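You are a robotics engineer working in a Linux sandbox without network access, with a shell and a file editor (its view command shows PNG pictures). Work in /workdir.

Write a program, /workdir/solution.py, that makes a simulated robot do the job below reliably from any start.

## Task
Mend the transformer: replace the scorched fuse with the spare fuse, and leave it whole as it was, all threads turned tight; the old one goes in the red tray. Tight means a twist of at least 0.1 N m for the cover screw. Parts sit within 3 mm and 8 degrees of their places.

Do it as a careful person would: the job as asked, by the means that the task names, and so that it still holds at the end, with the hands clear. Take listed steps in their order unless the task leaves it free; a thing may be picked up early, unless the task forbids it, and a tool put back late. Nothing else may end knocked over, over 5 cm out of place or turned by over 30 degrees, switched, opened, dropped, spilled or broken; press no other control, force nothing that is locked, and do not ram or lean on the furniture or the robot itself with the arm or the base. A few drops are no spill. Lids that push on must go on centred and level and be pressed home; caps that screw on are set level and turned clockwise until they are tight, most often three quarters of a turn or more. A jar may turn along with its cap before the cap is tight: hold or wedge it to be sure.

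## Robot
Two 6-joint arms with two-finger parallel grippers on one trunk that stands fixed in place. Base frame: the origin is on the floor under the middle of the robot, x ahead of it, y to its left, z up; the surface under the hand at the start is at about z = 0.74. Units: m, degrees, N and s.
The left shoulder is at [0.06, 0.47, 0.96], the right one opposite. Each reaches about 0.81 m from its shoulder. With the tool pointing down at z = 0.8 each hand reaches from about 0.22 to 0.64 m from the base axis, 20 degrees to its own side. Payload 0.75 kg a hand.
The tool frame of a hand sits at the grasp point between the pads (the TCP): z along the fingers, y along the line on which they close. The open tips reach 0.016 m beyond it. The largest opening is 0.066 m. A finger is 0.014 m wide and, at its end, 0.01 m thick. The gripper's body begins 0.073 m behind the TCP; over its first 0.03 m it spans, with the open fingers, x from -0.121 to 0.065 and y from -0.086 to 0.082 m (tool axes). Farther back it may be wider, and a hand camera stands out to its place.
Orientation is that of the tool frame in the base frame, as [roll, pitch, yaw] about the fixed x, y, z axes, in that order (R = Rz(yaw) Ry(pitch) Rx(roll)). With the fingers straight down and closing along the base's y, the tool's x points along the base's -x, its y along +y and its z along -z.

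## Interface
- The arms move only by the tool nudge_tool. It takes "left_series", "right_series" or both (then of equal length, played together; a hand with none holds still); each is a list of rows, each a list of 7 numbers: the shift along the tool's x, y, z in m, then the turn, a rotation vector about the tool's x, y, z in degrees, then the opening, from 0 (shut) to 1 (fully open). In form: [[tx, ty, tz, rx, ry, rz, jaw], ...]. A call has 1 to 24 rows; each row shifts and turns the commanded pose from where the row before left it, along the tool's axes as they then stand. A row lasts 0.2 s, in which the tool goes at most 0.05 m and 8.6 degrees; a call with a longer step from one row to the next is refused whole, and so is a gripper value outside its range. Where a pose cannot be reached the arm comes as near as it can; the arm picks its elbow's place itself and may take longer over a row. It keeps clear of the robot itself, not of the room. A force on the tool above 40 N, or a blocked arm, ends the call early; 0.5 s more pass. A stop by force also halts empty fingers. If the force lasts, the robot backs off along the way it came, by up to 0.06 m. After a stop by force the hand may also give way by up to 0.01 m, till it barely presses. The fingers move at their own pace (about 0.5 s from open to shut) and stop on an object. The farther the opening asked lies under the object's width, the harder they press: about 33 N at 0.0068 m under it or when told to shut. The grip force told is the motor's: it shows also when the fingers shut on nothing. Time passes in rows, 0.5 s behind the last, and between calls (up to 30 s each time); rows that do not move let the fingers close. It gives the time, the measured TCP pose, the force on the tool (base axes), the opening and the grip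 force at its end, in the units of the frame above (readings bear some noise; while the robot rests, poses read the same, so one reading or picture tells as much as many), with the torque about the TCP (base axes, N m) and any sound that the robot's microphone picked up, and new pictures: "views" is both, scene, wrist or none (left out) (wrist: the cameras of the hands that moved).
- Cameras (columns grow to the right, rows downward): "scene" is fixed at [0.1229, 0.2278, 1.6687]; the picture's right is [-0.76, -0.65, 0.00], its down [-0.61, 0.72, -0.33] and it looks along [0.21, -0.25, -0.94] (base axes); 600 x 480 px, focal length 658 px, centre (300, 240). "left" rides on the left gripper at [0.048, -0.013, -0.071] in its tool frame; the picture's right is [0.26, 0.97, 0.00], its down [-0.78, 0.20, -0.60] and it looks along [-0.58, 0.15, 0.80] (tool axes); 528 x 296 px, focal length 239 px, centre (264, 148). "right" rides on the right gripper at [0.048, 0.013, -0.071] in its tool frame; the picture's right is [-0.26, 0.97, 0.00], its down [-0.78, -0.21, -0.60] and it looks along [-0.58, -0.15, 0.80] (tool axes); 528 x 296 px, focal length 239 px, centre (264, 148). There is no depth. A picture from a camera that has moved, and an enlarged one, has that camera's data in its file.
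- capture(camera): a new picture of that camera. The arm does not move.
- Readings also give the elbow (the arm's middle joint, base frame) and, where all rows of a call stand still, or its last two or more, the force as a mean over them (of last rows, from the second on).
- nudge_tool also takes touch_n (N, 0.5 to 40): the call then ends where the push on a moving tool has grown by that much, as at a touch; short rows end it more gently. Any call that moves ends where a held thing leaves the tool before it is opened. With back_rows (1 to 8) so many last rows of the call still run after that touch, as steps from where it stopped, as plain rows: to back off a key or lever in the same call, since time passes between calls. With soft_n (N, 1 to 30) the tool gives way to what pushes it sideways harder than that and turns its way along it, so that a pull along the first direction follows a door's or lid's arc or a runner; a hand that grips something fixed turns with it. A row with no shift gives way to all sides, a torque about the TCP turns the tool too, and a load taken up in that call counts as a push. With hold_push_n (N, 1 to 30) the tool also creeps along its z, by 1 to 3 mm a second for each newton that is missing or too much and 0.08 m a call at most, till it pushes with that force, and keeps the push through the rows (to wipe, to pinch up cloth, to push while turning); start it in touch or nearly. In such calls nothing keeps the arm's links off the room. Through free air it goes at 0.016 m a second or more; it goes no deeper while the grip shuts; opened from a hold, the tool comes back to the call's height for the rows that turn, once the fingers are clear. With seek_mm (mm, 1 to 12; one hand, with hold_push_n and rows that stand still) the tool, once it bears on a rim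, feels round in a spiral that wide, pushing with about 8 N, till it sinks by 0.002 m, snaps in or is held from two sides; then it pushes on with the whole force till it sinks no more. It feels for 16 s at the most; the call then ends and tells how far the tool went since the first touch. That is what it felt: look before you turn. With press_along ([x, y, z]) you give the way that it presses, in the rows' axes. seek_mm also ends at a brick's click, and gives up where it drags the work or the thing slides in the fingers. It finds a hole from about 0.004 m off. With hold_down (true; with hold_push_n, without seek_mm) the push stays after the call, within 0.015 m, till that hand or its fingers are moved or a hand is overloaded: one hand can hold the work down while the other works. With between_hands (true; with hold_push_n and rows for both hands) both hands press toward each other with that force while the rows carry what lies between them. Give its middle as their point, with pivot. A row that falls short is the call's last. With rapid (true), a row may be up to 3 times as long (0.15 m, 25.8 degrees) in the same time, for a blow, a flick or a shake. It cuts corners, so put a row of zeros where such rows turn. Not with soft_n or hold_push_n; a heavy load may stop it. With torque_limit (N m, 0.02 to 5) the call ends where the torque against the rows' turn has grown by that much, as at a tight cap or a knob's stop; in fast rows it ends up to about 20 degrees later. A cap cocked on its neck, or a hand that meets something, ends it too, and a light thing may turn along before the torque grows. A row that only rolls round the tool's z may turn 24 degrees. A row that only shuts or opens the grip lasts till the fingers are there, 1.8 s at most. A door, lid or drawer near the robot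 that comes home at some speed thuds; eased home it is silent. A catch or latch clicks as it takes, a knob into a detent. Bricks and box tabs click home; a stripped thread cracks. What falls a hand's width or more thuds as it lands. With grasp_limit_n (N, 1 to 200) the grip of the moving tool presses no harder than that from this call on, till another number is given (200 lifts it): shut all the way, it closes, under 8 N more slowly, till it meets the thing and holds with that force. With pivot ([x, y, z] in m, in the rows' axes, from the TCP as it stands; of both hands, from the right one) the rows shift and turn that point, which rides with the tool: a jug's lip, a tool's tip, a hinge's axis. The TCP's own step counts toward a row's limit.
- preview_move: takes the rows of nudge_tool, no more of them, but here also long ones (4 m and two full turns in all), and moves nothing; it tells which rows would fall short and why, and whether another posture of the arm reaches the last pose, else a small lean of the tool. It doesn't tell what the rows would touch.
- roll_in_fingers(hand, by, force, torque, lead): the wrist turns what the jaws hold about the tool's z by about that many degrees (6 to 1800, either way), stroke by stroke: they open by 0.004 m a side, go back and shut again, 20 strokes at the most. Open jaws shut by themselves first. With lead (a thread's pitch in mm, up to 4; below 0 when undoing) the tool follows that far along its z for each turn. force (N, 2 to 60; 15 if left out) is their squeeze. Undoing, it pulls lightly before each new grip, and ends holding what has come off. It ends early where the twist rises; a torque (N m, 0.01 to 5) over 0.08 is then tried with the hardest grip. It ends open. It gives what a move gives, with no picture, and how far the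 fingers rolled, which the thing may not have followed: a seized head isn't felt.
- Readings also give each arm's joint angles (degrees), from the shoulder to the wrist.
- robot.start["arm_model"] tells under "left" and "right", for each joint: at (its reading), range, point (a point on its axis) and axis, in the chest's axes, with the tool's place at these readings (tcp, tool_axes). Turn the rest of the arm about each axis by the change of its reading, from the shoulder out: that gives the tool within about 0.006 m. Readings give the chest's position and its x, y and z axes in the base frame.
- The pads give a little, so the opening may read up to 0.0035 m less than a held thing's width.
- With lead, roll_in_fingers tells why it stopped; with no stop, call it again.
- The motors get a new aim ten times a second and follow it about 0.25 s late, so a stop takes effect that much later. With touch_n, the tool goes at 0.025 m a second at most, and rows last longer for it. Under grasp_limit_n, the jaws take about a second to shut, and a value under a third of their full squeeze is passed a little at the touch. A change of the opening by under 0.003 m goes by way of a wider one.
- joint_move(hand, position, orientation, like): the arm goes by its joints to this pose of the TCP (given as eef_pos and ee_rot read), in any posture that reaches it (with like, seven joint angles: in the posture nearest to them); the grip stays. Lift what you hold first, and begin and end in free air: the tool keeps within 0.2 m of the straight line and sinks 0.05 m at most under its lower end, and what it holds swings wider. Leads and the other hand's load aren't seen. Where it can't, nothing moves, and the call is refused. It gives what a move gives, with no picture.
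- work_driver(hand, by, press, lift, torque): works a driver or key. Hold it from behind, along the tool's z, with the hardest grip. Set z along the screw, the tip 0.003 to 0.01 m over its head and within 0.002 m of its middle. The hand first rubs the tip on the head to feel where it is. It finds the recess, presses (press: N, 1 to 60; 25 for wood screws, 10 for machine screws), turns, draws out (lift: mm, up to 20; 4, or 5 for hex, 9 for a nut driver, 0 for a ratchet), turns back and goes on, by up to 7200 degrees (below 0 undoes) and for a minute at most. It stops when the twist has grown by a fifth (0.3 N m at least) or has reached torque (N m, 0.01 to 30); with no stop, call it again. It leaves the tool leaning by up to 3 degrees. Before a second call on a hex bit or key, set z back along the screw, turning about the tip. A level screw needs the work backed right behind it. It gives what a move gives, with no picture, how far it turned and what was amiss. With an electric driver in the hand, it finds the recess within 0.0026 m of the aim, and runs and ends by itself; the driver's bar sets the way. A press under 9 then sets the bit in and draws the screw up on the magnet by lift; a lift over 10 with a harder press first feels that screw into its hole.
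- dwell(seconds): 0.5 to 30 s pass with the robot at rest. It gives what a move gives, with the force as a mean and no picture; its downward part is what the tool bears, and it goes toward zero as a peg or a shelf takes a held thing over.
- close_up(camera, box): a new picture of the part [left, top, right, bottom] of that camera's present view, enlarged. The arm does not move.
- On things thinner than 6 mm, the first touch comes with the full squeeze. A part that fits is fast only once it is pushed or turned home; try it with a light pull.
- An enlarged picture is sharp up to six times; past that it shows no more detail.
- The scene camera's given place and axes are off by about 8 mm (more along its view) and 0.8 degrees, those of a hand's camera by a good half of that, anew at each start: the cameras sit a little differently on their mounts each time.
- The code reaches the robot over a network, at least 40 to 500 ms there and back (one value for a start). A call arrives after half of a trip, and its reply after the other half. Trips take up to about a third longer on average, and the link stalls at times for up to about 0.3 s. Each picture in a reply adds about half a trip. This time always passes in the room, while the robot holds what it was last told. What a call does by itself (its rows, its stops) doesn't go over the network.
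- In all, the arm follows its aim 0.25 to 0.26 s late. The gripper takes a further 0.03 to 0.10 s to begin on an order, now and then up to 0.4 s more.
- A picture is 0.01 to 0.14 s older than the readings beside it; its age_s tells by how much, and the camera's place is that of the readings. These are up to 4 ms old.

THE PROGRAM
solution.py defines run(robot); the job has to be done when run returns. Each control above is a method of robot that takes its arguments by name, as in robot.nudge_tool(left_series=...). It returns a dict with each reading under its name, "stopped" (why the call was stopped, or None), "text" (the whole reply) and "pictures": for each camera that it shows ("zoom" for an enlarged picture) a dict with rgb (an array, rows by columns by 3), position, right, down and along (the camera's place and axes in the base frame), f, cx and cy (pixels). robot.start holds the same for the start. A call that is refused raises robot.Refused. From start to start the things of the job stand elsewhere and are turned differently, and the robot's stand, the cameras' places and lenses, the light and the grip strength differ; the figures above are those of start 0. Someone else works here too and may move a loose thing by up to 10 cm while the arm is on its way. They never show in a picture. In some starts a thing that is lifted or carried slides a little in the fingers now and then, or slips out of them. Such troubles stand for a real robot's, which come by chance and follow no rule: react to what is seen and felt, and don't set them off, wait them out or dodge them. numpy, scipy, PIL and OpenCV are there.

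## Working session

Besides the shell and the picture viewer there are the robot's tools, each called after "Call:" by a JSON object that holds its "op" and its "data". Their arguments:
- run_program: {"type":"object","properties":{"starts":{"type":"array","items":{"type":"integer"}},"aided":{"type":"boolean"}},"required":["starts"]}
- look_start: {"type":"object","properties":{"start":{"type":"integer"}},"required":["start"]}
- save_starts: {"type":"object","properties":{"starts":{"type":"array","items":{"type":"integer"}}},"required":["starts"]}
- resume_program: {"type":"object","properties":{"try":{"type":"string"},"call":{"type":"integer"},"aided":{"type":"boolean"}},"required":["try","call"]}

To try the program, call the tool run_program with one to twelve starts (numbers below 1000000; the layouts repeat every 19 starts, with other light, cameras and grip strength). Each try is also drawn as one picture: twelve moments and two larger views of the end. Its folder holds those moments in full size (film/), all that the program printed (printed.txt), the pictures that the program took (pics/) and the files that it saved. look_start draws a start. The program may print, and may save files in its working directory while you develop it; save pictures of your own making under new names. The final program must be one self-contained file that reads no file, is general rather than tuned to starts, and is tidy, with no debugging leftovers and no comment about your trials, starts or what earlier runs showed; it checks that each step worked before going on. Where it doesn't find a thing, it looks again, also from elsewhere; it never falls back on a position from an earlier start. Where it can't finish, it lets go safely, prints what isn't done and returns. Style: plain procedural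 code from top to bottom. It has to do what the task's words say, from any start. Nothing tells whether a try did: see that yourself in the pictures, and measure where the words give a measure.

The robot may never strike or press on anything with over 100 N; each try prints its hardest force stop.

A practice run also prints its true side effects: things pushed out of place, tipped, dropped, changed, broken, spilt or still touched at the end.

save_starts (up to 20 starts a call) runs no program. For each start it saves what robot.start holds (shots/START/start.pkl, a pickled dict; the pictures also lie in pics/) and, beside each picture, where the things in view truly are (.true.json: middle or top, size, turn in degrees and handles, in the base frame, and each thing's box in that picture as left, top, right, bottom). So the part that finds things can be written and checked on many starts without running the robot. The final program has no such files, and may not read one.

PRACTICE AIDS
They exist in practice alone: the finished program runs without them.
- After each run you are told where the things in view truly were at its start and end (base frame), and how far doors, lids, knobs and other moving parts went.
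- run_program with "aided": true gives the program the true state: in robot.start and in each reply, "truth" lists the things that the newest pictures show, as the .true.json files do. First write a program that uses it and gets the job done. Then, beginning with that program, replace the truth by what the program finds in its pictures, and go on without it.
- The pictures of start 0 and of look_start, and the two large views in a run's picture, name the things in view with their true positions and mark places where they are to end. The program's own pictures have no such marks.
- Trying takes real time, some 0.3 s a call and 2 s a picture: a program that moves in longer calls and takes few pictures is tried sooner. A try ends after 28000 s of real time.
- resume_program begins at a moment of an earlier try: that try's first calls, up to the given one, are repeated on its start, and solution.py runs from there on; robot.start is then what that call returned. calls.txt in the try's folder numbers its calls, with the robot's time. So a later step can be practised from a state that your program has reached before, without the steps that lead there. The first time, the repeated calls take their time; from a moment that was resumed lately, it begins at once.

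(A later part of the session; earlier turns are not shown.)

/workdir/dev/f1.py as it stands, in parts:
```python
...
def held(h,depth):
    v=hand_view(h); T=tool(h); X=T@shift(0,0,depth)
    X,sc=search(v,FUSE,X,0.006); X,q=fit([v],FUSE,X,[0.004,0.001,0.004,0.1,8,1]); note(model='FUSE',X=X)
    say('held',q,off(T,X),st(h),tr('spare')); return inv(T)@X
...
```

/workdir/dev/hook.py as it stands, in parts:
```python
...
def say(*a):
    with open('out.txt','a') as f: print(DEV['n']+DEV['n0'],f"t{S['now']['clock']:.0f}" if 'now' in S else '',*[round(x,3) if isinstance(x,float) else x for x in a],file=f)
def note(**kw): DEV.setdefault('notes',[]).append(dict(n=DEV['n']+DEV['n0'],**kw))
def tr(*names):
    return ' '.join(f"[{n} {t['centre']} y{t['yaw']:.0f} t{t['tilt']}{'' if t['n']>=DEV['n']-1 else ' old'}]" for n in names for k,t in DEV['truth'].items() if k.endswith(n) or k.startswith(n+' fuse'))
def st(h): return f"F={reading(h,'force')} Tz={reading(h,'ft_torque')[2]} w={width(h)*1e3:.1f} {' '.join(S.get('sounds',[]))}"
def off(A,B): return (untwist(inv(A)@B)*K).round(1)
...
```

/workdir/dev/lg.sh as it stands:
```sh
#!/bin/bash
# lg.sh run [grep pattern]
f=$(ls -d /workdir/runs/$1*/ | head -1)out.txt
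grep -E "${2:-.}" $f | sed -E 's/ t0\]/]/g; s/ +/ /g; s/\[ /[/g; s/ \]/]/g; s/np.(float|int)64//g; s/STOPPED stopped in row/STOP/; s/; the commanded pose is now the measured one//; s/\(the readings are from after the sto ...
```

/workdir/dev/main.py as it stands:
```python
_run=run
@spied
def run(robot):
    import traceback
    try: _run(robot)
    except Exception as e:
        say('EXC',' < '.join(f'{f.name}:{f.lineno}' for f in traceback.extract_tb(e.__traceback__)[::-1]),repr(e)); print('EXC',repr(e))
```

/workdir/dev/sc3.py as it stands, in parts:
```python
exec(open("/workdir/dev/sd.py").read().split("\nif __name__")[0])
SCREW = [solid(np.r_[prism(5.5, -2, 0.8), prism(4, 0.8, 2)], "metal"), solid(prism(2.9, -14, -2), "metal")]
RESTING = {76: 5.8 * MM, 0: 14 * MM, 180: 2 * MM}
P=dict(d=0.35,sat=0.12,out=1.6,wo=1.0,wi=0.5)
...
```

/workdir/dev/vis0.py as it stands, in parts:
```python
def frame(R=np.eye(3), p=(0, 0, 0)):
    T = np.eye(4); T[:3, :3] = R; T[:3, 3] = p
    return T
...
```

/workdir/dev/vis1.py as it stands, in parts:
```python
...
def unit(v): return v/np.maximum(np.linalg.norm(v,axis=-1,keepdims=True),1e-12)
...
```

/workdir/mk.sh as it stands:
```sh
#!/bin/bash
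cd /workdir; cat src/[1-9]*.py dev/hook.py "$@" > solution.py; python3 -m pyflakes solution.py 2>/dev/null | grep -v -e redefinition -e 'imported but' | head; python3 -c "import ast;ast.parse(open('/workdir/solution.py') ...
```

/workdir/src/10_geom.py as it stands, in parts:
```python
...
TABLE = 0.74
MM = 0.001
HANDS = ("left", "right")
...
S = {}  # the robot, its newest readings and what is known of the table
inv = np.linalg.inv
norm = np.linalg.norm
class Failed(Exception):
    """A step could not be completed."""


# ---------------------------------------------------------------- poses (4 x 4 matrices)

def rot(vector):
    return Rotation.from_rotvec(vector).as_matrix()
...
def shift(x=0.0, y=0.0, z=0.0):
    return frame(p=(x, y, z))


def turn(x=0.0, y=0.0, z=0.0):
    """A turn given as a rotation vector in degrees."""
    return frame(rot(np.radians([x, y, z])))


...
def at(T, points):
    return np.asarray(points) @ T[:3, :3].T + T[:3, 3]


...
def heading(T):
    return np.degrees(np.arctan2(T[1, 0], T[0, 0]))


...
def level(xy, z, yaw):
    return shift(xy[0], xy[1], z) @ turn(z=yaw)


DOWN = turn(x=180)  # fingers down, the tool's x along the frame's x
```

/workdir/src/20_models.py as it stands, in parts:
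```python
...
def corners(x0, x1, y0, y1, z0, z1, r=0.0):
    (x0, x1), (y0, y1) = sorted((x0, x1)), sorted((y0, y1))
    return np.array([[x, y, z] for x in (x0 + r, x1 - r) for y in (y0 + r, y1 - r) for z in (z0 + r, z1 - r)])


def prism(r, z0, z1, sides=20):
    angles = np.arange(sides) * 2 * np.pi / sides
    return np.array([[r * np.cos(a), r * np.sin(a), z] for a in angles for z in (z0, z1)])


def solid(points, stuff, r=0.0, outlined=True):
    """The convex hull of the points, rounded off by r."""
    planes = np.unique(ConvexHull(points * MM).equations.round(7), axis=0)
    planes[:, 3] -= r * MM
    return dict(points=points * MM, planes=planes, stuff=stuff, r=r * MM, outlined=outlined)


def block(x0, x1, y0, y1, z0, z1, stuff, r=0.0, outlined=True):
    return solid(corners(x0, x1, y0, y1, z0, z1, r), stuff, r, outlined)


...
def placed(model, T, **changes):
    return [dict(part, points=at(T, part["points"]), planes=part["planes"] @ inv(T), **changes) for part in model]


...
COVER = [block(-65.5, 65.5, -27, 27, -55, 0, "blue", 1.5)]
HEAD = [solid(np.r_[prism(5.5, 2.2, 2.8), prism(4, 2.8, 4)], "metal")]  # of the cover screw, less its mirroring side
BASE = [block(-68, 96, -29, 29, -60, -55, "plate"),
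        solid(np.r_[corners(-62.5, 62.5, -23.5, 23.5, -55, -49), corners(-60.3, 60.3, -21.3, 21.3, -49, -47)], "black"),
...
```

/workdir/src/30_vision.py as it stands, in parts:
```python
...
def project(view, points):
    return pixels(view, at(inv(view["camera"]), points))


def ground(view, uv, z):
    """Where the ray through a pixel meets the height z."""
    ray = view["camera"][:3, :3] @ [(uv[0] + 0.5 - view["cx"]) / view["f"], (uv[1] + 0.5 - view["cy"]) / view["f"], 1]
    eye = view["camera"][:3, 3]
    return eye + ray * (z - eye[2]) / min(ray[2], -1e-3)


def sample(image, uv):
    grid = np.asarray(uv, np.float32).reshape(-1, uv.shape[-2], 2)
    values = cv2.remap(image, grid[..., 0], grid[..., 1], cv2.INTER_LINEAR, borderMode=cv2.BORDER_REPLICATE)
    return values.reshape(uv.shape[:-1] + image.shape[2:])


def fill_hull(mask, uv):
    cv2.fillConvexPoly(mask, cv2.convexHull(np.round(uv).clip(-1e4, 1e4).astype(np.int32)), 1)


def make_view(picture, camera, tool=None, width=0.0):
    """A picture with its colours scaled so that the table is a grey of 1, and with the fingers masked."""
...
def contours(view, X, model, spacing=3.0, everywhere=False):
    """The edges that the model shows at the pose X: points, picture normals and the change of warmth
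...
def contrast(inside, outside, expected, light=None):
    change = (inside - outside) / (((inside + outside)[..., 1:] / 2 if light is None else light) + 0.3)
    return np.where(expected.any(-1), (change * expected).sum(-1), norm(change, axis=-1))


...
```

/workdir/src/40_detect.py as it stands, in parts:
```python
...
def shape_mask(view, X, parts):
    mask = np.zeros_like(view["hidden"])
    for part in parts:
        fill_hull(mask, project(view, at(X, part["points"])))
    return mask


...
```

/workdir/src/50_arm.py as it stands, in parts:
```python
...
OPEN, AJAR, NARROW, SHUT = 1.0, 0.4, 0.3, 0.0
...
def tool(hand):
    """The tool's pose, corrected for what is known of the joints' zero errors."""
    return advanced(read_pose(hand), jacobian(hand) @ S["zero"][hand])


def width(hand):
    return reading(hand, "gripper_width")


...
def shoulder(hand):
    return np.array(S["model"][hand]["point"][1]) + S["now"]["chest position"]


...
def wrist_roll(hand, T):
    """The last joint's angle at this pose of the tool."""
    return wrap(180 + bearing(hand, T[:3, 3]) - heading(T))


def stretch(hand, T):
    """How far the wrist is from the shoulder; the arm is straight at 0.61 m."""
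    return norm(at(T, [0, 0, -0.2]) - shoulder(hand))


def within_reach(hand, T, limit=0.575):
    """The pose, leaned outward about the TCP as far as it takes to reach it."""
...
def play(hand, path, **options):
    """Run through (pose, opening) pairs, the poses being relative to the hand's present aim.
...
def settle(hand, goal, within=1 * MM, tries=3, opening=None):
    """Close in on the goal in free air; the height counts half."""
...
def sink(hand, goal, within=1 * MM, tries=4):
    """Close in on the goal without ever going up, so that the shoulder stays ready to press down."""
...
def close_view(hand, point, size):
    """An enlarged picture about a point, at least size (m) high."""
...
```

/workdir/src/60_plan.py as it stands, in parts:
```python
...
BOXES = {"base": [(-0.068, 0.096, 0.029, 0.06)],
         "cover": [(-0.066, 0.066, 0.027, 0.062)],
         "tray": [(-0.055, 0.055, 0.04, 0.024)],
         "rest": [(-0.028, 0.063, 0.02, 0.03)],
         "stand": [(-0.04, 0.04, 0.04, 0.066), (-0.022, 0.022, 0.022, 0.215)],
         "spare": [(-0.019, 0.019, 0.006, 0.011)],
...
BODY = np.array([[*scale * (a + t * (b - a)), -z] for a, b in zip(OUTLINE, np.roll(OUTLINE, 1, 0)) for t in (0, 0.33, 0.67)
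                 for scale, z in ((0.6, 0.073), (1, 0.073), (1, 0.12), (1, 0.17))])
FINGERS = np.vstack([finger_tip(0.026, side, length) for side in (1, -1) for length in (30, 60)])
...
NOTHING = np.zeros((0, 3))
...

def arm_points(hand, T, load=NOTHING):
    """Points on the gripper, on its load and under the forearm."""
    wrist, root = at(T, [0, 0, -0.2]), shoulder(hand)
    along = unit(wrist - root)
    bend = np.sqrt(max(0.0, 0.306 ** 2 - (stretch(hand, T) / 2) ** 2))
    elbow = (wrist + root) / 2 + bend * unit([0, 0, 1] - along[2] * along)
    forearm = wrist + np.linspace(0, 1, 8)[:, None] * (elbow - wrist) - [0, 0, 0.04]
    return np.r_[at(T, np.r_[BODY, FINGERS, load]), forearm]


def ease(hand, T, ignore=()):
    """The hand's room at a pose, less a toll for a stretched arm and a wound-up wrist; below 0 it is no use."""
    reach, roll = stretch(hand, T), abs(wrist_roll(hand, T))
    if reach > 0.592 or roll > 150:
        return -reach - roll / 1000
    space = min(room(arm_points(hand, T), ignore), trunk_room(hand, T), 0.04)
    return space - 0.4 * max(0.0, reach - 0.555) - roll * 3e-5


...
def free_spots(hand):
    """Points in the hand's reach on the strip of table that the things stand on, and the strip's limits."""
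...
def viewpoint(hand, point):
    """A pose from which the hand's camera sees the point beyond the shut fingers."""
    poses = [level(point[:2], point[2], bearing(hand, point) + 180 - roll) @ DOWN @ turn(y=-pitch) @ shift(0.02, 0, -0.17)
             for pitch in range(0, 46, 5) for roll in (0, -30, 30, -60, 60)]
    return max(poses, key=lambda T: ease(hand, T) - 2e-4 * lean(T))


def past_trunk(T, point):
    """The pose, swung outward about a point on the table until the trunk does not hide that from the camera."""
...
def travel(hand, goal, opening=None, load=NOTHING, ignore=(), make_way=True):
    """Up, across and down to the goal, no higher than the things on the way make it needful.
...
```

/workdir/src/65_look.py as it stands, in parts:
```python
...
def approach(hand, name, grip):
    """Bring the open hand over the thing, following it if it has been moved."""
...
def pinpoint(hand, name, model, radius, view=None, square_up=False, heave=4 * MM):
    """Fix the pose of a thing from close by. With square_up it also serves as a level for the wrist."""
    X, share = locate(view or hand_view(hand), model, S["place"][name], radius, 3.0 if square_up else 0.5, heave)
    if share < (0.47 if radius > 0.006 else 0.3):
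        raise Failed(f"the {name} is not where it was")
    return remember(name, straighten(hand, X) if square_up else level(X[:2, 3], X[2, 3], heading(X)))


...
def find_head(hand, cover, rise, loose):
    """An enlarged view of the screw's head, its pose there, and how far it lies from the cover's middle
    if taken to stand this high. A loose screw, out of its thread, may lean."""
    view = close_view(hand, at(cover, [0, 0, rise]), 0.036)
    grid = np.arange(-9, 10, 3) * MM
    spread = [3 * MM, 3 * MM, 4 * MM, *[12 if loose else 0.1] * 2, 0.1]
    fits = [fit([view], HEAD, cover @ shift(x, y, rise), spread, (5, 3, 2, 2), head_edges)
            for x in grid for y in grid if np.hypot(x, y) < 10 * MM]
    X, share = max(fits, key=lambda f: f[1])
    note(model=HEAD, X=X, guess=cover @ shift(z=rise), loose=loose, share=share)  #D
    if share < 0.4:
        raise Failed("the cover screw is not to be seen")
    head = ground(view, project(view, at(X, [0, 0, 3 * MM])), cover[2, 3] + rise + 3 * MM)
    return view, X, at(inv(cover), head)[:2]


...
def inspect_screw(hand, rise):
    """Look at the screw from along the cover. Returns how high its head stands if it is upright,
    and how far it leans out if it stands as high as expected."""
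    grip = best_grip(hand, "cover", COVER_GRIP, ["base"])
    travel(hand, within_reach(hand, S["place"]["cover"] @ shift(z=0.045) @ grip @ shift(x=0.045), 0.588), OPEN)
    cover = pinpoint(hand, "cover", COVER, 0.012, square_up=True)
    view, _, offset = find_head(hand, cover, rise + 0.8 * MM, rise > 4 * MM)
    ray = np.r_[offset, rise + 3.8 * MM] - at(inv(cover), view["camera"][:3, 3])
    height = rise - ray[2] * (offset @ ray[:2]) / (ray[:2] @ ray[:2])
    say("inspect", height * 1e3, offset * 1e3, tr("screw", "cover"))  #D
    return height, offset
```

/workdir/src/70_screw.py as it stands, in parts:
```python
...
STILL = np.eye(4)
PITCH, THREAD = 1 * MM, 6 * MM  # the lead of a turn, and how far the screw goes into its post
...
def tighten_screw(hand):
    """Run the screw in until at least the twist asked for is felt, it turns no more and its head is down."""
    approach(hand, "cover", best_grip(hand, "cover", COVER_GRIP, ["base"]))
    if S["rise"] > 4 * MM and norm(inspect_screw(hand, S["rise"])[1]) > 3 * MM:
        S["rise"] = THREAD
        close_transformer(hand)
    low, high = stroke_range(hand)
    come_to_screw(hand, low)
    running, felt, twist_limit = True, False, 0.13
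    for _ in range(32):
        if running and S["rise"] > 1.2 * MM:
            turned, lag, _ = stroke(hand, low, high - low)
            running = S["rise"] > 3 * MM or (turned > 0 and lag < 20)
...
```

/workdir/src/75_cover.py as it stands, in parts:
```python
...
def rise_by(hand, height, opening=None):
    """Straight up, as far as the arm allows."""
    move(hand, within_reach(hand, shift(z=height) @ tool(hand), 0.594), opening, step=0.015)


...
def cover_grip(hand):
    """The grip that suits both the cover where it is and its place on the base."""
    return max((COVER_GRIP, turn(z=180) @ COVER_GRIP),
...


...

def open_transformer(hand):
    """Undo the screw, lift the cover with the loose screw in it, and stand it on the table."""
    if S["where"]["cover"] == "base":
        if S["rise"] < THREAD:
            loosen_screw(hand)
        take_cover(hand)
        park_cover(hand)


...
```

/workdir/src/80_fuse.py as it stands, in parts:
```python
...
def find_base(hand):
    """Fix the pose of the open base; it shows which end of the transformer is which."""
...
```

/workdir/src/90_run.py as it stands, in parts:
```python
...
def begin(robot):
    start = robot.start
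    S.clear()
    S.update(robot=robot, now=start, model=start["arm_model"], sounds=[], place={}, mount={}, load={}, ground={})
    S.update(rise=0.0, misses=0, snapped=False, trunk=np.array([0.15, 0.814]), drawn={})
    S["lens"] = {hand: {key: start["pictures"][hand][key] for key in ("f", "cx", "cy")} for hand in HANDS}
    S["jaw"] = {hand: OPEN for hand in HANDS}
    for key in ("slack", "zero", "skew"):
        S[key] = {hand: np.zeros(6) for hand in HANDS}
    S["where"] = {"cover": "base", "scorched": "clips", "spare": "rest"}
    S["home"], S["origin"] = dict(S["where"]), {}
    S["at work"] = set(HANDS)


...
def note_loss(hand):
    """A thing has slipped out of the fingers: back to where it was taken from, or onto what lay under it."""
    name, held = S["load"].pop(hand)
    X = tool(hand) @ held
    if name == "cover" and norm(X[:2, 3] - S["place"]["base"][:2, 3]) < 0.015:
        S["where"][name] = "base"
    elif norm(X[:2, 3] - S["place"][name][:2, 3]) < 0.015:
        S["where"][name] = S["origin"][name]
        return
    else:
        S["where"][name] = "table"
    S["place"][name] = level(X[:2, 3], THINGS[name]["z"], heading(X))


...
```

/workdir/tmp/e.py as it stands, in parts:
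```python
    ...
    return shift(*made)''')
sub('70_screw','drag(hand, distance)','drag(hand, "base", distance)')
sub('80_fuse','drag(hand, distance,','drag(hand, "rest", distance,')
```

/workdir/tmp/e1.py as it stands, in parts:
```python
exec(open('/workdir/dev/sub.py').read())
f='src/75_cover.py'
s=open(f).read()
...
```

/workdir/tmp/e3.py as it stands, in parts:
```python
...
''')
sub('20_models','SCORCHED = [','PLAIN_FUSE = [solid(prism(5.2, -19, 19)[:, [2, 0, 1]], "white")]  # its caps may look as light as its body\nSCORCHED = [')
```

```bash
cd /workdir; cp -r src tmp/src_052; cat > src/77_stray.py <<'EOF'


# ---------------------------------------------------------------- a screw that has fallen out of the cover

# Its pose is a level frame on the surface under its head, with x away from the shaft.
LYING, SLANT = 76, 38  # degrees: its axis from the vertical when on its side, and the hand's lean to take it so
RESTING = {LYING: 5.8 * MM, 0: 14 * MM, 180: 2 * MM}  # the height of the head's middle for each tilt it may rest at


def on_cover(point):
    return point[2] > S["place"]["cover"][2, 3] - 0.028


def bare(view, point):
    """Where the view shows the surface of the point: the cover's top, or the table with nothing on it."""
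    mask = np.zeros_like(view["hidden"])
    if on_cover(point):
        fill_hull(mask, project(view, at(S["place"]["cover"], corners(-62, 62, -24, 24, 0, 8) * MM)))
        return (mask > 0) & (view["hidden"] == 0)
    for name, X in S["place"].items():
        for x0, x1, half, top in BOXES[name]:
            fill_hull(mask, project(view, at(level(X[:2, 3], TABLE, heading(X)), corners(x0, x1, -half, half, 0, top))))
    return (mask | view["hidden"]) == 0


def without_hole(view):
    """The view with the cover's dark hole painted over."""
    near = shape_mask(view, S["place"]["cover"], [dict(points=prism(6.5, 0, 0) * MM)]) > 0
    light = view["traits"][..., 1]
    if not near.any():
        return view
    hole = cv2.dilate((near & (light < 0.6 * np.percentile(light[near], 70))).astype(np.uint8), np.ones((7, 7), np.uint8))
    picture = dict(view, rgb=cv2.inpaint(np.ascontiguousarray(view["rgb"], np.uint8), hole, 3, cv2.INPAINT_TELEA))
    return dict(make_view(picture, view["camera"]), hidden=view["hidden"], tool=view["tool"])


def spot_screw(view, point, radius):
    """The screw shows as a patch of fine detail with a sharp outline on a smooth ground.
    Returns the score, the tilt and the pose of the best match near the point."""
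    view = without_hole(view) if on_cover(point) else view
    distance = at(inv(view["camera"]), point)[2]
    scale = view["f"] / distance * MM

    def blur(image, mm):
        return cv2.GaussianBlur(image, (0, 0), max(0.7, mm * scale))

    light = np.log(blur(view["rgb"].astype(np.float32).mean(2), 0.18) + 25)
    detail = blur(np.minimum(abs(light - blur(light, 0.6)) / 0.05, 1), 0.4)
    pixel = np.dstack(np.indices(detail.shape)[::-1])
    patch = blur(detail, 3.5) - 1.3 * blur(detail, 9)
    patch *= bare(view, point) & (norm(pixel - project(view, point), axis=2) < radius / MM * scale)
    grid = np.arange(-4.4, 4.5, 0.4) * scale
    offsets, best = np.array([(u, v) for u in grid for v in grid]), (0.0, 0, None)
    for _ in range(3):
        if patch.max() < 0.08:
            break
        centre = pixel.reshape(-1, 2)[patch.argmax()]
        patch *= norm(pixel - centre, axis=2) > 12 * scale
        for tilt, yaw in [(0, 0), (180, 0)] + [(LYING, yaw) for yaw in range(0, 360, 10)]:
            model, middle = placed(SCREW, turn(y=tilt)), at(turn(y=tilt), [0, 0, -4 * MM])
            for z in point[2] + RESTING[tilt] + np.array([-0.03, 0, 0.03]) * distance:
                X = shift(*ground(view, centre, z + middle[2])) @ turn(z=yaw) @ shift(*-middle)
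                points, normals, _ = contours(view, X, model, scale, everywhere=True)
                uv, near, far = project(view, at(X, points)) + offsets[:, None], max(1, 0.35 * scale), 1.8 * scale
                edge = contrast(*(sample(view["traits"], uv + d * normals) for d in (-near, near)), np.zeros(2))
                inside, outside = (sample(detail, uv + d * normals) for d in (-far, far))
                score = (np.minimum(edge / 0.12, 1) + 0.15 * inside - 1.2 * outside).mean(1)
                if score.max() > best[0]:
                    head = ground(view, project(view, X[:3, 3]) + offsets[score.argmax()], z)
                    best = (score.max(), tilt, level(head, z - RESTING[tilt], yaw))
    say("spot", best[0], best[1], best[2] if best[2] is None else (best[2][:3, 3] * 1e3, heading(best[2])), tr("screw"))  #D
    if best[2] is not None: note(model=placed(SCREW, shift(z=RESTING[best[1]]) @ turn(y=best[1])), X=best[2], point=point, radius=radius, place=dict(S["place"]))  #D
    return best


def screw_grip(pitch=0):
    """The fingertips across the head, just above the surface."""
    return shift(z=RESTING[LYING]) @ DOWN @ turn(y=-pitch) @ shift(-4.5 * MM, 0, -(10.7 + 0.05 * abs(pitch)) * MM)


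def ease_at_screw(hand, T):
    """As ease, with a toll for a wrist that is nearly straight or bent far."""
    wrist = at(T, [0, 0, -0.2])
    bend = np.degrees(np.arccos(unit(wrist - elbow(hand, T)) @ T[:3, 2]))
    toll = 2e-3 * max(0.0, abs(bend - 70) - 40) + 1e-3 * max(0.0, abs(wrist_roll(hand, T)) - 125)
    return ease(hand, T, ["cover"] * int(on_cover(T[:3, 3]))) - toll


def eye_screw(hand, point):
    """A close look at the screw near a point of its surface."""
    if on_cover(point):
        point = np.r_[point[:2], pinpoint(hand, "cover", COVER, 0.012, square_up=True)[2, 3]]
    return spot_screw(close_view(hand, point, 0.06), point, 0.025)


def find_screw(hand):
    """Look over the cover's top, then over the table round the cover and the base. Returns the tilt and the pose."""
    cover, base = (S["place"][name][:3, 3] for name in ("cover", "base"))
    grid = np.array([(x, y, cover[2] - 55 * MM) for x in np.arange(0.23, free_spots(hand)[2] + 0.02, 0.06)
                     for y in np.arange(-0.6, 0.6, 0.08)])
    away = np.minimum(norm((grid - cover)[:, :2], axis=1), norm((grid - base)[:, :2], axis=1))
    for point in [cover, *grid[np.argsort(away)[:(away < 0.2).sum()]]]:
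        pose = past_trunk(viewpoint(hand, point), point)
        if ease(hand, pose) > -0.02:
            travel(hand, pose, OPEN)
            if on_cover(point):
                point = pinpoint(hand, "cover", COVER, 0.02)[:3, 3]
            score, _, X = spot_screw(close_view(hand, point, 0.11), point, 0.07)
            if score > 0.35:
                poses = [shift(*X[:3, 3] + [0, 0, 0.05]) @ turn(z=yaw) @ screw_grip() for yaw in range(0, 360, 30)]
                travel(hand, within_reach(hand, max(poses, key=lambda T: ease_at_screw(hand, T))), OPEN)
                score, tilt, X = eye_screw(hand, X[:3, 3])
                if score > 0.42:
                    return tilt, X
    raise Failed("cannot find the cover screw")


def bear_down(hand, rows, **options):
    """Creep straight down until the leaning hand, or what it holds, bears."""
    play(hand, [(STILL, S["jaw"][hand])] * rows, hold_push_n=2, press_along=list(-tool(hand)[2, :3]), **options)


def shut_on_screw(hand, least):
    play(hand, [(STILL, 0.3), (STILL, 0.2), (STILL, SHUT)])
    say("shut", st(hand))  #D
    rise_by(hand, 0.03)
    if not least < width(hand) < 17 * MM:
        raise Failed("the fingers missed the cover screw")


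def lay_screw_on_cover(hand, tilt, X):
    """Lay the screw beside its hole, facing the way in which the hand can best take it at a slant.
    One that stands is tipped over on the way."""
    lean_before, lean_after = (0, 0) if tilt == LYING else (-15, SLANT + 4)
    yaws = (0, 180) if tilt == LYING else range(0, 360, 30)
    yaw = max(yaws, key=lambda a: min(0.012, ease_at_screw(hand, X @ turn(z=a) @ screw_grip(lean_before))) - 1e-5 * a)
    grip = turn(z=yaw) @ screw_grip(lean_before)
    say("relay screw", tilt, yaw, ease_at_screw(hand, X @ grip))  #D
    if ease_at_screw(hand, X @ grip) < -0.004:
        raise Failed("the cover screw is out of reach")
    travel(hand, shift(z=0.04) @ X @ grip, AJAR, ignore=["cover"] * int(on_cover(X[:3, 3])))
    for height in (0.02, 0.004):
        score, _, Y = eye_screw(hand, X[:3, 3])
        X = level(Y[:2, 3], Y[2, 3], heading(X)) if score > 0.3 else X
        settle(hand, shift(z=height) @ X @ grip, 2 * MM)
    bear_down(hand, 5)
    play(hand, [(inv(tool(hand)) @ shift(z=2 * MM) @ tool(hand), AJAR)])
    shut_on_screw(hand, 4 * MM)
    grip = turn(z=yaw * (tilt == LYING)) @ screw_grip(lean_after)
    spot = max((shift(x) @ turn(z=a) for x in (-0.025, 0.025) for a in range(0, 360, 15)), key=lambda P: min(
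        ease_at_screw(hand, S["place"]["cover"] @ P @ grip) + 0.02, ease_at_screw(hand, S["place"]["cover"] @ P @ screw_grip(SLANT))))
    travel(hand, shift(z=0.04) @ S["place"]["cover"] @ spot @ grip)
    settle(hand, shift(z=0.008) @ pinpoint(hand, "cover", COVER, 0.015) @ spot @ grip, 2 * MM)
    bear_down(hand, 6)
    play(hand, [(STILL, 0.2), (STILL, NARROW), (STILL, AJAR)])
    rise_by(hand, 0.04)


def take_screw(hand, X):
    """Pick the screw off the cover with the hand leaning back over its head; returns its pose in the tool's frame."""
    spot, grip = inv(S["place"]["cover"]) @ X, screw_grip(SLANT)
    spot[2, 3] = 0.0
    travel(hand, shift(z=0.035) @ X @ grip, AJAR)
    for height in (0.016, 0.005, 0.0):
        X = pinpoint(hand, "cover", COVER, 0.012 if height > 0.01 else 0.005, square_up=True) @ spot
        settle(hand, shift(z=height) @ X @ grip)
        say("slant", height, off(X @ grip, tool(hand)), st(hand))  #D
    close_view(hand, X[:3, 3], 0.04); note(model=placed(SCREW, shift(z=RESTING[LYING]) @ turn(y=LYING)), X=X)  #D
    head = at(inv(tool(hand)) @ X, [0, 0, RESTING[LYING]])
    shut_on_screw(hand, 7.5 * MM)
    return shift(head[0], 0, head[2]) @ turn(y=SLANT - LYING) @ DOWN


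def put_screw_in(hand, held):
    """Lean the hand the other way, so that the screw stands upright, and feel its tip into the cover's hole."""
    def aim(height):
        return S["place"]["cover"] @ shift(z=RESTING[0] + height) @ turn(z=yaw) @ inv(held)

    def tip():
        return at(inv(S["place"]["cover"]) @ tool(hand) @ held, [0, 0, -RESTING[0]])

    yaw = max(range(0, 360, 15), key=lambda a: ease_at_screw(hand, S["place"]["cover"] @ turn(z=a) @ shift(z=0.006) @ inv(held)))
    say("insert", yaw, ease_at_screw(hand, aim(0)), wrist_roll(hand, aim(0)))  #D
    travel(hand, aim(0.03))
    pinpoint(hand, "cover", COVER, 0.015, square_up=True)
    for _ in range(3):
        settle(hand, aim(6 * MM))
        cover = pinpoint(hand, "cover", COVER, 0.005, square_up=True)
        offset = find_head(hand, cover, tip()[2] + 12 * MM, True)[2] - tip()[:2]
        held[:3, 3] += tool(hand)[:3, :3].T @ cover[:3, :2] @ offset
        sink(hand, aim(2 * MM), 0.6 * MM)
        say("over hole", offset * 1e3, tip() * 1e3, st(hand), tr("screw", "cover"))  #D
        bear_down(hand, 10, seek_mm=4)
        say([l[:200] for l in S["now"]["text"].split("\n") if "touch" in l or "felt" in l])  #D
        pinpoint(hand, "cover", COVER, 0.008)
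        say("sought", tip() * 1e3, st(hand), tr("screw", "cover"))  #D
        if tip()[2] < -3 * MM:
            break
    play(hand, [(STILL, 0.2), (STILL, NARROW), (STILL, AJAR)])
    rise_by(hand, 0.04)


def restore_screw(hand):
    """See to it that the screw hangs in the parked cover."""
    approach(hand, "cover", cover_grip(hand))
    for _ in range(6):
        if not screw_astray(hand, 0.0):
            return
        tilt, X = find_screw(hand)
        if tilt == LYING and on_cover(X[:3, 3]) and ease_at_screw(hand, X @ screw_grip(SLANT)) > 0.003:
            put_screw_in(hand, take_screw(hand, X))
        else:
            lay_screw_on_cover(hand, tilt, X)
    raise Failed("the cover screw does not go back in its hole")
EOF
python3 - <<'EOF'
import sys; sys.path.insert(0,'dev'); from sub import *
sub('10_geom','''    """A step could not be completed."""
''','''    """A step could not be completed."""


class ScrewUnseen(Failed):
    """The head of the cover screw does not show at the cover's hole."""
''')
sub('20_models','BASE = [block(-68','''SCREW = [solid(np.r_[prism(5.5, -2, 0.8), prism(4, 0.8, 2)], "metal"), solid(prism(2.9, -14, -2), "metal")]
BASE = [block(-68''')
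sub('65_look','raise Failed("the cover screw is not to be seen")','raise ScrewUnseen("the cover screw is not to be seen")')
cut('60_plan','def arm_points(','def ease(','''def elbow(hand, T):
    wrist, root = at(T, [0, 0, -0.2]), shoulder(hand)
    along = unit(wrist - root)
    bend = np.sqrt(max(0.0, 0.306 ** 2 - (stretch(hand, T) / 2) ** 2))
    return (wrist + root) / 2 + bend * unit([0, 0, 1] - along[2] * along)


def arm_points(hand, T, load=NOTHING):
    """Points on the gripper, on its load and under the forearm."""
    forearm = np.linspace(at(T, [0, 0, -0.2]), elbow(hand, T), 8) - [0, 0, 0.04]
    return np.r_[at(T, np.r_[BODY, FINGERS, load]), forearm]


''')
sub('65_look','''    return height, offset
''','''    return height, offset


def screw_astray(hand, rise):
    """Whether the loose screw has tipped over or left its hole."""
    try:
        return norm(inspect_screw(hand, rise)[1]) > 3 * MM
    except ScrewUnseen:
        return True
''')
sub('70_screw','if S["rise"] > 4 * MM and norm(inspect_screw(hand, S["rise"])[1]) > 3 * MM:\n        S["rise"] = THREAD','if S["rise"] > 4 * MM and screw_astray(hand, S["rise"]):\n        S["rise"] = THREAD')
sub('75_cover','''    open_transformer(hand)
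    find_base(hand)
''','''    open_transformer(hand)
    if S["screw in doubt"]:
        restore_screw(hand)
    S["screw in doubt"] = True  # should this go wrong
    find_base(hand)
''')
sub('90_run','''    S["at work"] = set(HANDS)
''','''    S["at work"], S["screw in doubt"] = set(HANDS), False
''')
sub('90_run','''    X = tool(hand) @ held
''','''    X = tool(hand) @ held
    S["screw in doubt"] |= name == "cover"
''')
EOF
tail -5 src/60_plan.py | cat -A | tail -3; head -3 src/65_look.py
cat > dev/g10.py <<'EOF'
def _restore(hand): restore_screw(hand); say('RESTORED',tr('screw','cover'))
STEPS=STEPS[:2]+[(_restore,'restore')]
EOF
./mk.sh dev/g9.py dev/g10.py dev/main.py
```

```text
$
$
$
# ---------------------------------------------------------------- keeping track of the things

def scene_view():
```

```bash
cd /workdir; python3 - <<'EOF'
import sys; sys.path.insert(0,'dev'); from sub import *
sub('77_stray','[0, 0, 0.05]) @ turn(z=yaw)','[0, 0, 0.065]) @ turn(z=yaw)')
s=open('src/60_plan.py').read().rstrip('\n')+'\n\n\n'; open('src/60_plan.py','w').write(s)
EOF
for f in src/*.py; do printf "%s %s %s\n" $f "$(head -2 $f | grep -c '^$')" "$(tail -2 $f | grep -c '^$')"; done | tr '\n' ';'; ./mk.sh dev/g9.py dev/g10.py dev/main.py
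```

```text
src/10_geom.py 0 2;src/20_models.py 1 2;src/30_vision.py 1 2;src/40_detect.py 1 0;src/50_arm.py 1 2;src/60_plan.py 1 2;src/65_look.py 1 2;src/70_screw.py 1 2;src/75_cover.py 1 2;src/77_stray.py 2 0;src/80_fuse.py 1 2;src/90_run.py 1 0;
```

```bash
cd /workdir; cat > dev/norm.py <<'EOF'
import glob
fs=sorted(glob.glob('/workdir/src/*.py'))
for f in fs:
    s=open(f).read().strip('\n'); open(f,'w').write(s+('\n' if f==fs[-1] else '\n\n\n'))
EOF
python3 dev/norm.py; ./mk.sh dev/g9.py dev/g10.py dev/main.py
```

```text
(no output)
```

Call:
{"op": "run_program", "data": {"starts": [19,20,22,28], "aided": true}}

```text
start 19: the program ran to its end; ended at 588 s after 317 calls; force stops 0; side effects: none; picture: runs/054_start19/film.png
truly, at the start (base frame, m): transformer base middle [0.259, -0.012, 0.768], turned -103.0 degrees; blue transformer cover middle [0.262, 0.002, 0.772], turned -103.0 degrees; spare fuse middle [0.212, 0.216, 0.764], turned -86.0 degrees; cover screw middle [0.262, 0.002, 0.796], turned -103.0 degrees; red tray top [0.369, -0.012, 0.744], turned 95.0 degrees; orange screwdriver middle [0.416, -0.214, 0.85], turned -70.0 degrees; wooden tool stand middle [0.414, -0.21, 0.773], turned -65.0 degrees; red tray middle [0.369, -0.012, 0.752], turned 95.0 degrees; wooden fuse rest middle [0.214, 0.198, 0.751], turned -86.0 degrees; transformer leaflet middle [0.616, 0.048, 0.873], turned -91.0 degrees
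truly, at the end (base frame, m): transformer base middle [0.259, -0.011, 0.768], turned -103.0 degrees; blue transformer cover middle [0.348, 0.235, 0.767], turned -87.0 degrees; spare fuse middle [0.212, 0.216, 0.764], turned -86.0 degrees; cover screw middle [0.348, 0.234, 0.791], turned 146.0 degrees; scorched fuse middle [0.254, -0.034, 0.772], turned -103.0 degrees; red tray top [0.369, -0.012, 0.744], turned 95.0 degrees; orange screwdriver middle [0.416, -0.214, 0.85], turned -70.0 degrees; wooden fuse rest middle [0.214, 0.198, 0.751], turned -86.0 degrees; wooden tool stand middle [0.414, -0.21, 0.773], turned -65.0 degrees
_restore: the cover is not where it was

start 20: the program ran to its end; ended at 385 s after 223 calls; force stops 0; side effects: none; picture: runs/054_start20/film.png
truly, at the start (base frame, m): transformer base middle [0.313, -0.034, 0.768], turned -12.0 degrees; blue transformer cover middle [0.299, -0.031, 0.772], turned -12.0 degrees; spare fuse middle [0.318, 0.114, 0.764], turned -97.0 degrees; cover screw middle [0.299, -0.031, 0.796], turned -12.0 degrees; red tray top [0.44, 0.13, 0.744], turned -90.0 degrees; orange screwdriver middle [0.471, -0.287, 0.85], turned -90.0 degrees; wooden fuse rest middle [0.317, 0.096, 0.751], turned -97.0 degrees; red tray middle [0.44, 0.13, 0.752], turned -90.0 degrees; wooden tool stand middle [0.471, -0.282, 0.773], turned -84.0 degrees; transformer leaflet middle [0.701, -0.035, 0.873], turned -82.0 degrees
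truly, at the end (base frame, m): transformer base middle [0.313, -0.034, 0.768], turned -12.0 degrees; blue transformer cover middle [0.309, -0.132, 0.767], turned -10.0 degrees; spare fuse middle [0.318, 0.114, 0.764], turned -97.0 degrees; cover screw middle [0.308, -0.133, 0.791], turned 171.0 degrees; scorched fuse middle [0.335, -0.039, 0.772], turned -12.0 degrees; red tray top [0.44, 0.13, 0.744], turned -90.0 degrees; orange screwdriver middle [0.471, -0.287, 0.85], turned -90.0 degrees; wooden tool stand middle [0.471, -0.282, 0.773], turned -84.0 degrees; wooden fuse rest middle [0.317, 0.096, 0.751], turned -97.0 degrees; red tray middle [0.44, 0.13, 0.752], turned -90.0 degrees

start 22: the program ran to its end; ended at 541 s after 311 calls; force stops 6, the hardest at 51 N; side effects: none; picture: runs/054_start22/film.png
truly, at the start (base frame, m): transformer base middle [0.349, -0.131, 0.768], turned -126.0 degrees; blue transformer cover middle [0.357, -0.12, 0.772], turned -126.0 degrees; spare fuse middle [0.291, 0.144, 0.764], turned -82.0 degrees; cover screw middle [0.357, -0.12, 0.796], turned -126.0 degrees; red tray top [0.392, 0.099, 0.744], turned -173.0 degrees; orange screwdriver middle [0.461, -0.312, 0.85], turned -128.0 degrees; red tray middle [0.392, 0.099, 0.752], turned -173.0 degrees; wooden fuse rest middle [0.294, 0.127, 0.751], turned -82.0 degrees; wooden tool stand middle [0.465, -0.307, 0.773], turned -122.0 degrees; transformer leaflet middle [0.66, -0.127, 0.873], turned -97.0 degrees
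truly, at the end (base frame, m): transformer base middle [0.342, -0.133, 0.768], turned -128.0 degrees; blue transformer cover middle [0.303, -0.309, 0.767], turned -115.0 degrees; spare fuse middle [0.291, 0.144, 0.764], turned -82.0 degrees; cover screw middle [0.259, -0.187, 0.748], turned 11.0 degrees; scorched fuse middle [0.328, -0.151, 0.772], turned -128.0 degrees; red tray top [0.392, 0.099, 0.744], turned -173.0 degrees; orange screwdriver middle [0.462, -0.311, 0.85], turned 176.0 degrees; wooden tool stand middle [0.465, -0.308, 0.773], turned -123.0 degrees; wooden fuse rest middle [0.294, 0.127, 0.751], turned -82.0 degrees; red tray middle [0.392, 0.099, 0.752], turned -173.0 degrees; cream cord switch middle [0.47, 0.6, 0.748], turned -20.0 degrees
_restore: the right arm was stopped on its way: stopped in row 17 (right hand): the force on the tool passed its limit at 48 N (the readings are from after the stop); the commanded pose is now the measured one
_restore: the right arm was stopped on its way: stopped in row 16 (right hand): the force on the tool passed its limit at 50 N (the readings are from after the stop); the commanded pose is now the measured one
_restore: the right arm was stopped on its way: stopped in row 16 (right hand): the force on the tool passed its limit at 51 N (the readings are from after the stop); the commanded pose is now the measured one
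_restore: the right arm was stopped on its way: stopped in row 16 (right hand): the force on the tool passed its limit at 45 N (the readings are from after the stop); the commanded pose is now the measured one
_restore: the right arm was stopped on its way: stopped in row 16 (right hand): the force on the tool passed its limit at 40 N (the readings are from after the stop); the commanded pose is now the measured one
_restore: the right arm was stopped on its way: stopped in row 16 (right hand): the force on the tool passed its limit at 40 N (the readings are from after the stop); the commanded pose is now the measured one
Not done: restore

start 28: the program ran to its end; ended at 355 s after 216 calls; force stops 0; side effects: none; picture: runs/054_start28/film.png
truly, at the start (base frame, m): transformer base middle [0.314, -0.186, 0.768], turned -79.0 degrees; blue transformer cover middle [0.312, -0.172, 0.772], turned -79.0 degrees; spare fuse middle [0.265, 0.098, 0.764], turned -105.0 degrees; cover screw middle [0.312, -0.172, 0.796], turned -79.0 degrees; red tray top [0.404, 0.005, 0.744], turned -35.0 degrees; orange screwdriver middle [0.291, -0.383, 0.85], turned -68.0 degrees; wooden tool stand middle [0.289, -0.378, 0.773], turned -62.0 degrees; red tray middle [0.404, 0.005, 0.752], turned -35.0 degrees; wooden fuse rest middle [0.261, 0.08, 0.751], turned -105.0 degrees; transformer leaflet middle [0.659, -0.128, 0.873], turned -82.0 degrees
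truly, at the end (base frame, m): transformer base middle [0.314, -0.187, 0.768], turned -78.0 degrees; blue transformer cover middle [0.424, -0.255, 0.767], turned -93.0 degrees; spare fuse middle [0.265, 0.098, 0.764], turned -105.0 degrees; cover screw middle [0.423, -0.255, 0.791], turned -165.0 degrees; scorched fuse middle [0.318, -0.209, 0.772], turned -78.0 degrees; red tray top [0.404, 0.005, 0.744], turned -35.0 degrees; orange screwdriver middle [0.291, -0.383, 0.85], turned -68.0 degrees; wooden tool stand middle [0.289, -0.378, 0.773], turned -62.0 degrees; wooden fuse rest middle [0.261, 0.08, 0.751], turned -105.0 degrees
```

```bash
cd /workdir; for r in 22 19; do echo == $r; dev/lg.sh 054_start$r . 175 | sed -n '/LOST/,$p' | grep -v -E 'recognise|locate|better|MARK' | head -42; done
```

```text
== 22
168 t292 LOST [.25 -.19 .74] .016 [screw [.259, -.187, .748] y11] [cover [.303, -.309, .767] y-115] [base [.342, -.133, .768] y-128]
168 t292 travel right [.28 -.34 .89] z .823 room .025
170 t294 travel right [.28 -.34 .83] z .86 room .023
173 t296 travel right [.29 -.32 .96] z .86 room .023
176 t300 spot .0 0 None [screw [.259, -.187, .748] y11]
176 t300 travel right [.34 -.14 .91] z .908 room .025
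178 t303 spot .0 0 None [screw [.259, -.187, .748] y11]
178 t303 travel right [.27 -.29 .91] z .905 room .025
180 t306 spot .0 0 None [screw [.259, -.187, .748] y11]
180 t306 travel right [.32 -.3 .91] z .906 room .025
182 t308 spot .359 76 (array([417.34, -317.28, 731.33]), (-120.00000000000001)) [screw [.259, -.187, .748] y11]
182 t308 travel right [.42 -.32 .81] z .98 room .019
183 t317 STOP 17 (right hand): the force on the tool passed its limit at 48 N 
183 t317 TROUBLE _restore the right arm was stopped on its way: stopped in row 17 (right hand): the force on the tool passed its limit at 48 N  [cover [.303, -.309, .767] y-11
185 t320 travel right [.29 -.34 .89] z 1.0 room .019
187 t325 travel right [.29 -.35 .83] z .86 room .023
190 t327 travel right [.29 -.32 .96] z .86 room .023
193 t330 spot .0 0 None [screw [.259, -.187, .748] y11]
193 t330 travel right [.34 -.14 .91] z .909 room .025
195 t334 spot .0 0 None [screw [.259, -.187, .748] y11]
195 t334 travel right [.27 -.29 .91] z .907 room .025
197 t336 spot .0 0 None [screw [.259, -.187, .748] y11]
197 t336 travel right [.33 -.29 .91] z .909 room .025
199 t338 spot .201 76 (array([295.62, -264.81, 731.61]), (-109.99999999999999)) [screw [.259, -.187, .748] y11]
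199 t338 travel right [.4 -.13 .91] z .906 room .025
201 t342 spot .0 0 None [screw [.259, -.187, .748] y11]
201 t342 travel right [.27 -.37 .91] z .909 room .025
203 t345 spot .318 76 (array([267.88, -359.07, 738.52]), (9.999999999999998)) [screw [.259, -.187, .748] y11]
203 t345 travel right [.28 -.14 .91] z .909 room .025
205 t352 spot .0 0 None [screw [.259, -.187, .748] y11]
205 t352 travel right [.3 -.38 .9] z .896 room .025
207 t355 spot .406 76 (array([433.15, -304.75, 731.57]), (50.00000000000001)) [screw [.259, -.187, .748] y11]
207 t355 travel right [.44 -.31 .81] z 1.0 room .019
208 t360 STOP 16 (right hand): the force on the tool passed its limit at 50 N 
208 t360 TROUBLE _restore the right arm was stopped on its way: stopped in row 16 (right hand): the force on the tool passed its limit at 50 N  [cover [.303, -.309, .767] y-11
210 t364 travel right [.29 -.34 .89] z 1.0 room .019
212 t369 travel right [.29 -.35 .83] z .86 room .023
215 t371 travel right [.29 -.32 .96] z .86 room .023
218 t374 spot .0 0 None [screw [.259, -.187, .748] y11]
218 t374 travel right [.34 -.14 .91] z .908 room .025
220 t378 spot .0 0 None [screw [.259, -.187, .748] y11]
220 t378 travel right [.27 -.29 .91] z .907 room .025
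== 19
171 t306 LOST [.37 .07 .74] .035 [screw [.359, .074, .744] y38 t76] [cover [.352, .222, .767] y-88] [base [.259, -.011, .768] y-103]
171 t306 travel left [.35 .26 .89] z .843 room .025
173 t308 travel left [.35 .26 .83] z .86 room .023
176 t311 travel left [.34 .23 .96] z .86 room .023
179 t315 spot .364 76 (array([383.13, 170.37, 785.29]), (109.99999999999999)) [screw [.359, .074, .744] y38 t76]
179 t315 travel left [.39 .17 .87] z .867 room .025
182 t320 spot .295 76 (array([381.61, 158.37, 795.94]), (-90.00000000000001)) [screw [.359, .074, .744] y38 t76]
182 t320 travel left [.34 .21 .91] z .866 room .025
184 t325 spot .327 76 (array([418.56, 169.51, 730.82]), (89.99999999999999)) [screw [.359, .074, .744] y38 t76]
184 t325 travel left [.28 .06 .91] z .908 room .025
186 t329 spot .584 76 (array([340.99, 23.02, 730.63]), (-140.0)) [screw [.359, .074, .744] y38 t76]
186 t329 travel left [.35 .02 .81] z .82 room .024
188 t333 spot .34 76 (array([344.8 , 42.14, 735.06]), (150.0)) [screw [.359, .074, .744] y38 t76]
188 t333 travel left [.28 -.01 .91] z .82 room .024
190 t338 spot .0 0 None [screw [.359, .074, .744] y38 t76]
190 t338 travel left [.39 .21 .91] z .903 room .025
192 t341 spot .367 0 (array([393.35, 138.93, 730.89]), (0.0)) [screw [.359, .074, .744] y38 t76]
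192 t341 travel left [.4 .14 .81] z .86 room .023
194 t347 spot .0 0 None [screw [.359, .074, .744] y38 t76]
194 t347 travel left [.22 .06 .91] z .86 room .023
196 t350 spot .0 0 None [screw [.359, .074, .744] y38 t76]
196 t350 travel left [.22 -.02 .91] z .908 room .025
198 t353 spot .325 0 (array([236.22, -83.38, 730.74]), (0.0)) [screw [.359, .074, .744] y38 t76]
198 t353 travel left [.33 .29 .91] z .908 room .025
200 t357 spot .438 0 (array([397.29, 278.62, 737.76]), (0.0)) [screw [.359, .074, .744] y38 t76]
200 t357 travel left [.4 .28 .82] z .86 room .023
202 t362 spot .276 76 (array([397.53, 281.12, 733.34]), (0.0)) [screw [.359, .074, .744] y38 t76]
202 t362 travel left [.28 .22 .91] z .86 room .023
204 t368 spot .278 76 (array([248.34, 165.24, 730.78]), (89.99999999999999)) [screw [.359, .074, .744] y38 t76]
204 t368 travel left [.39 .29 .91] z .908 room .025
206 t374 spot .349 180 (array([387.46, 276.14, 744.54]), (0.0)) [screw [.359, .074, .744] y38 t76]
206 t374 travel left [.34 .06 .91] z .903 room .025
208 t381 spot .53 76 (array([357.71, 74.78, 737.76]), (170.0)) [screw [.359, .074, .744] y38 t76]
208 t381 travel left [.36 .07 .82] z .819 room .025
210 t386 spot .427 76 (array([358.89, 73.07, 742.16]), (170.0)) [screw [.359, .074, .744] y38 t76]
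210 t386 relay screw 76 0 .014
210 t386 travel left [.36 .07 .8] z .8 room .025
212 t390 spot .462 76 (array([359.24, 74.04, 738.37]), (170.0)) [screw [.359, .074, .744] y38 t76]
214 t393 spot .455 76 (array([361.25, 74.42, 735.03]), (170.0)) [screw [.359, .074, .744] y38 t76]
218 t400 shut F=[-6.2, 8.8, 2.8] Tz=0.08 w=9.5 
219 t402 travel left [.36 .24 .85] z .84 room .024
226 t412 travel left [.36 .26 .84] z .86 room .023
```

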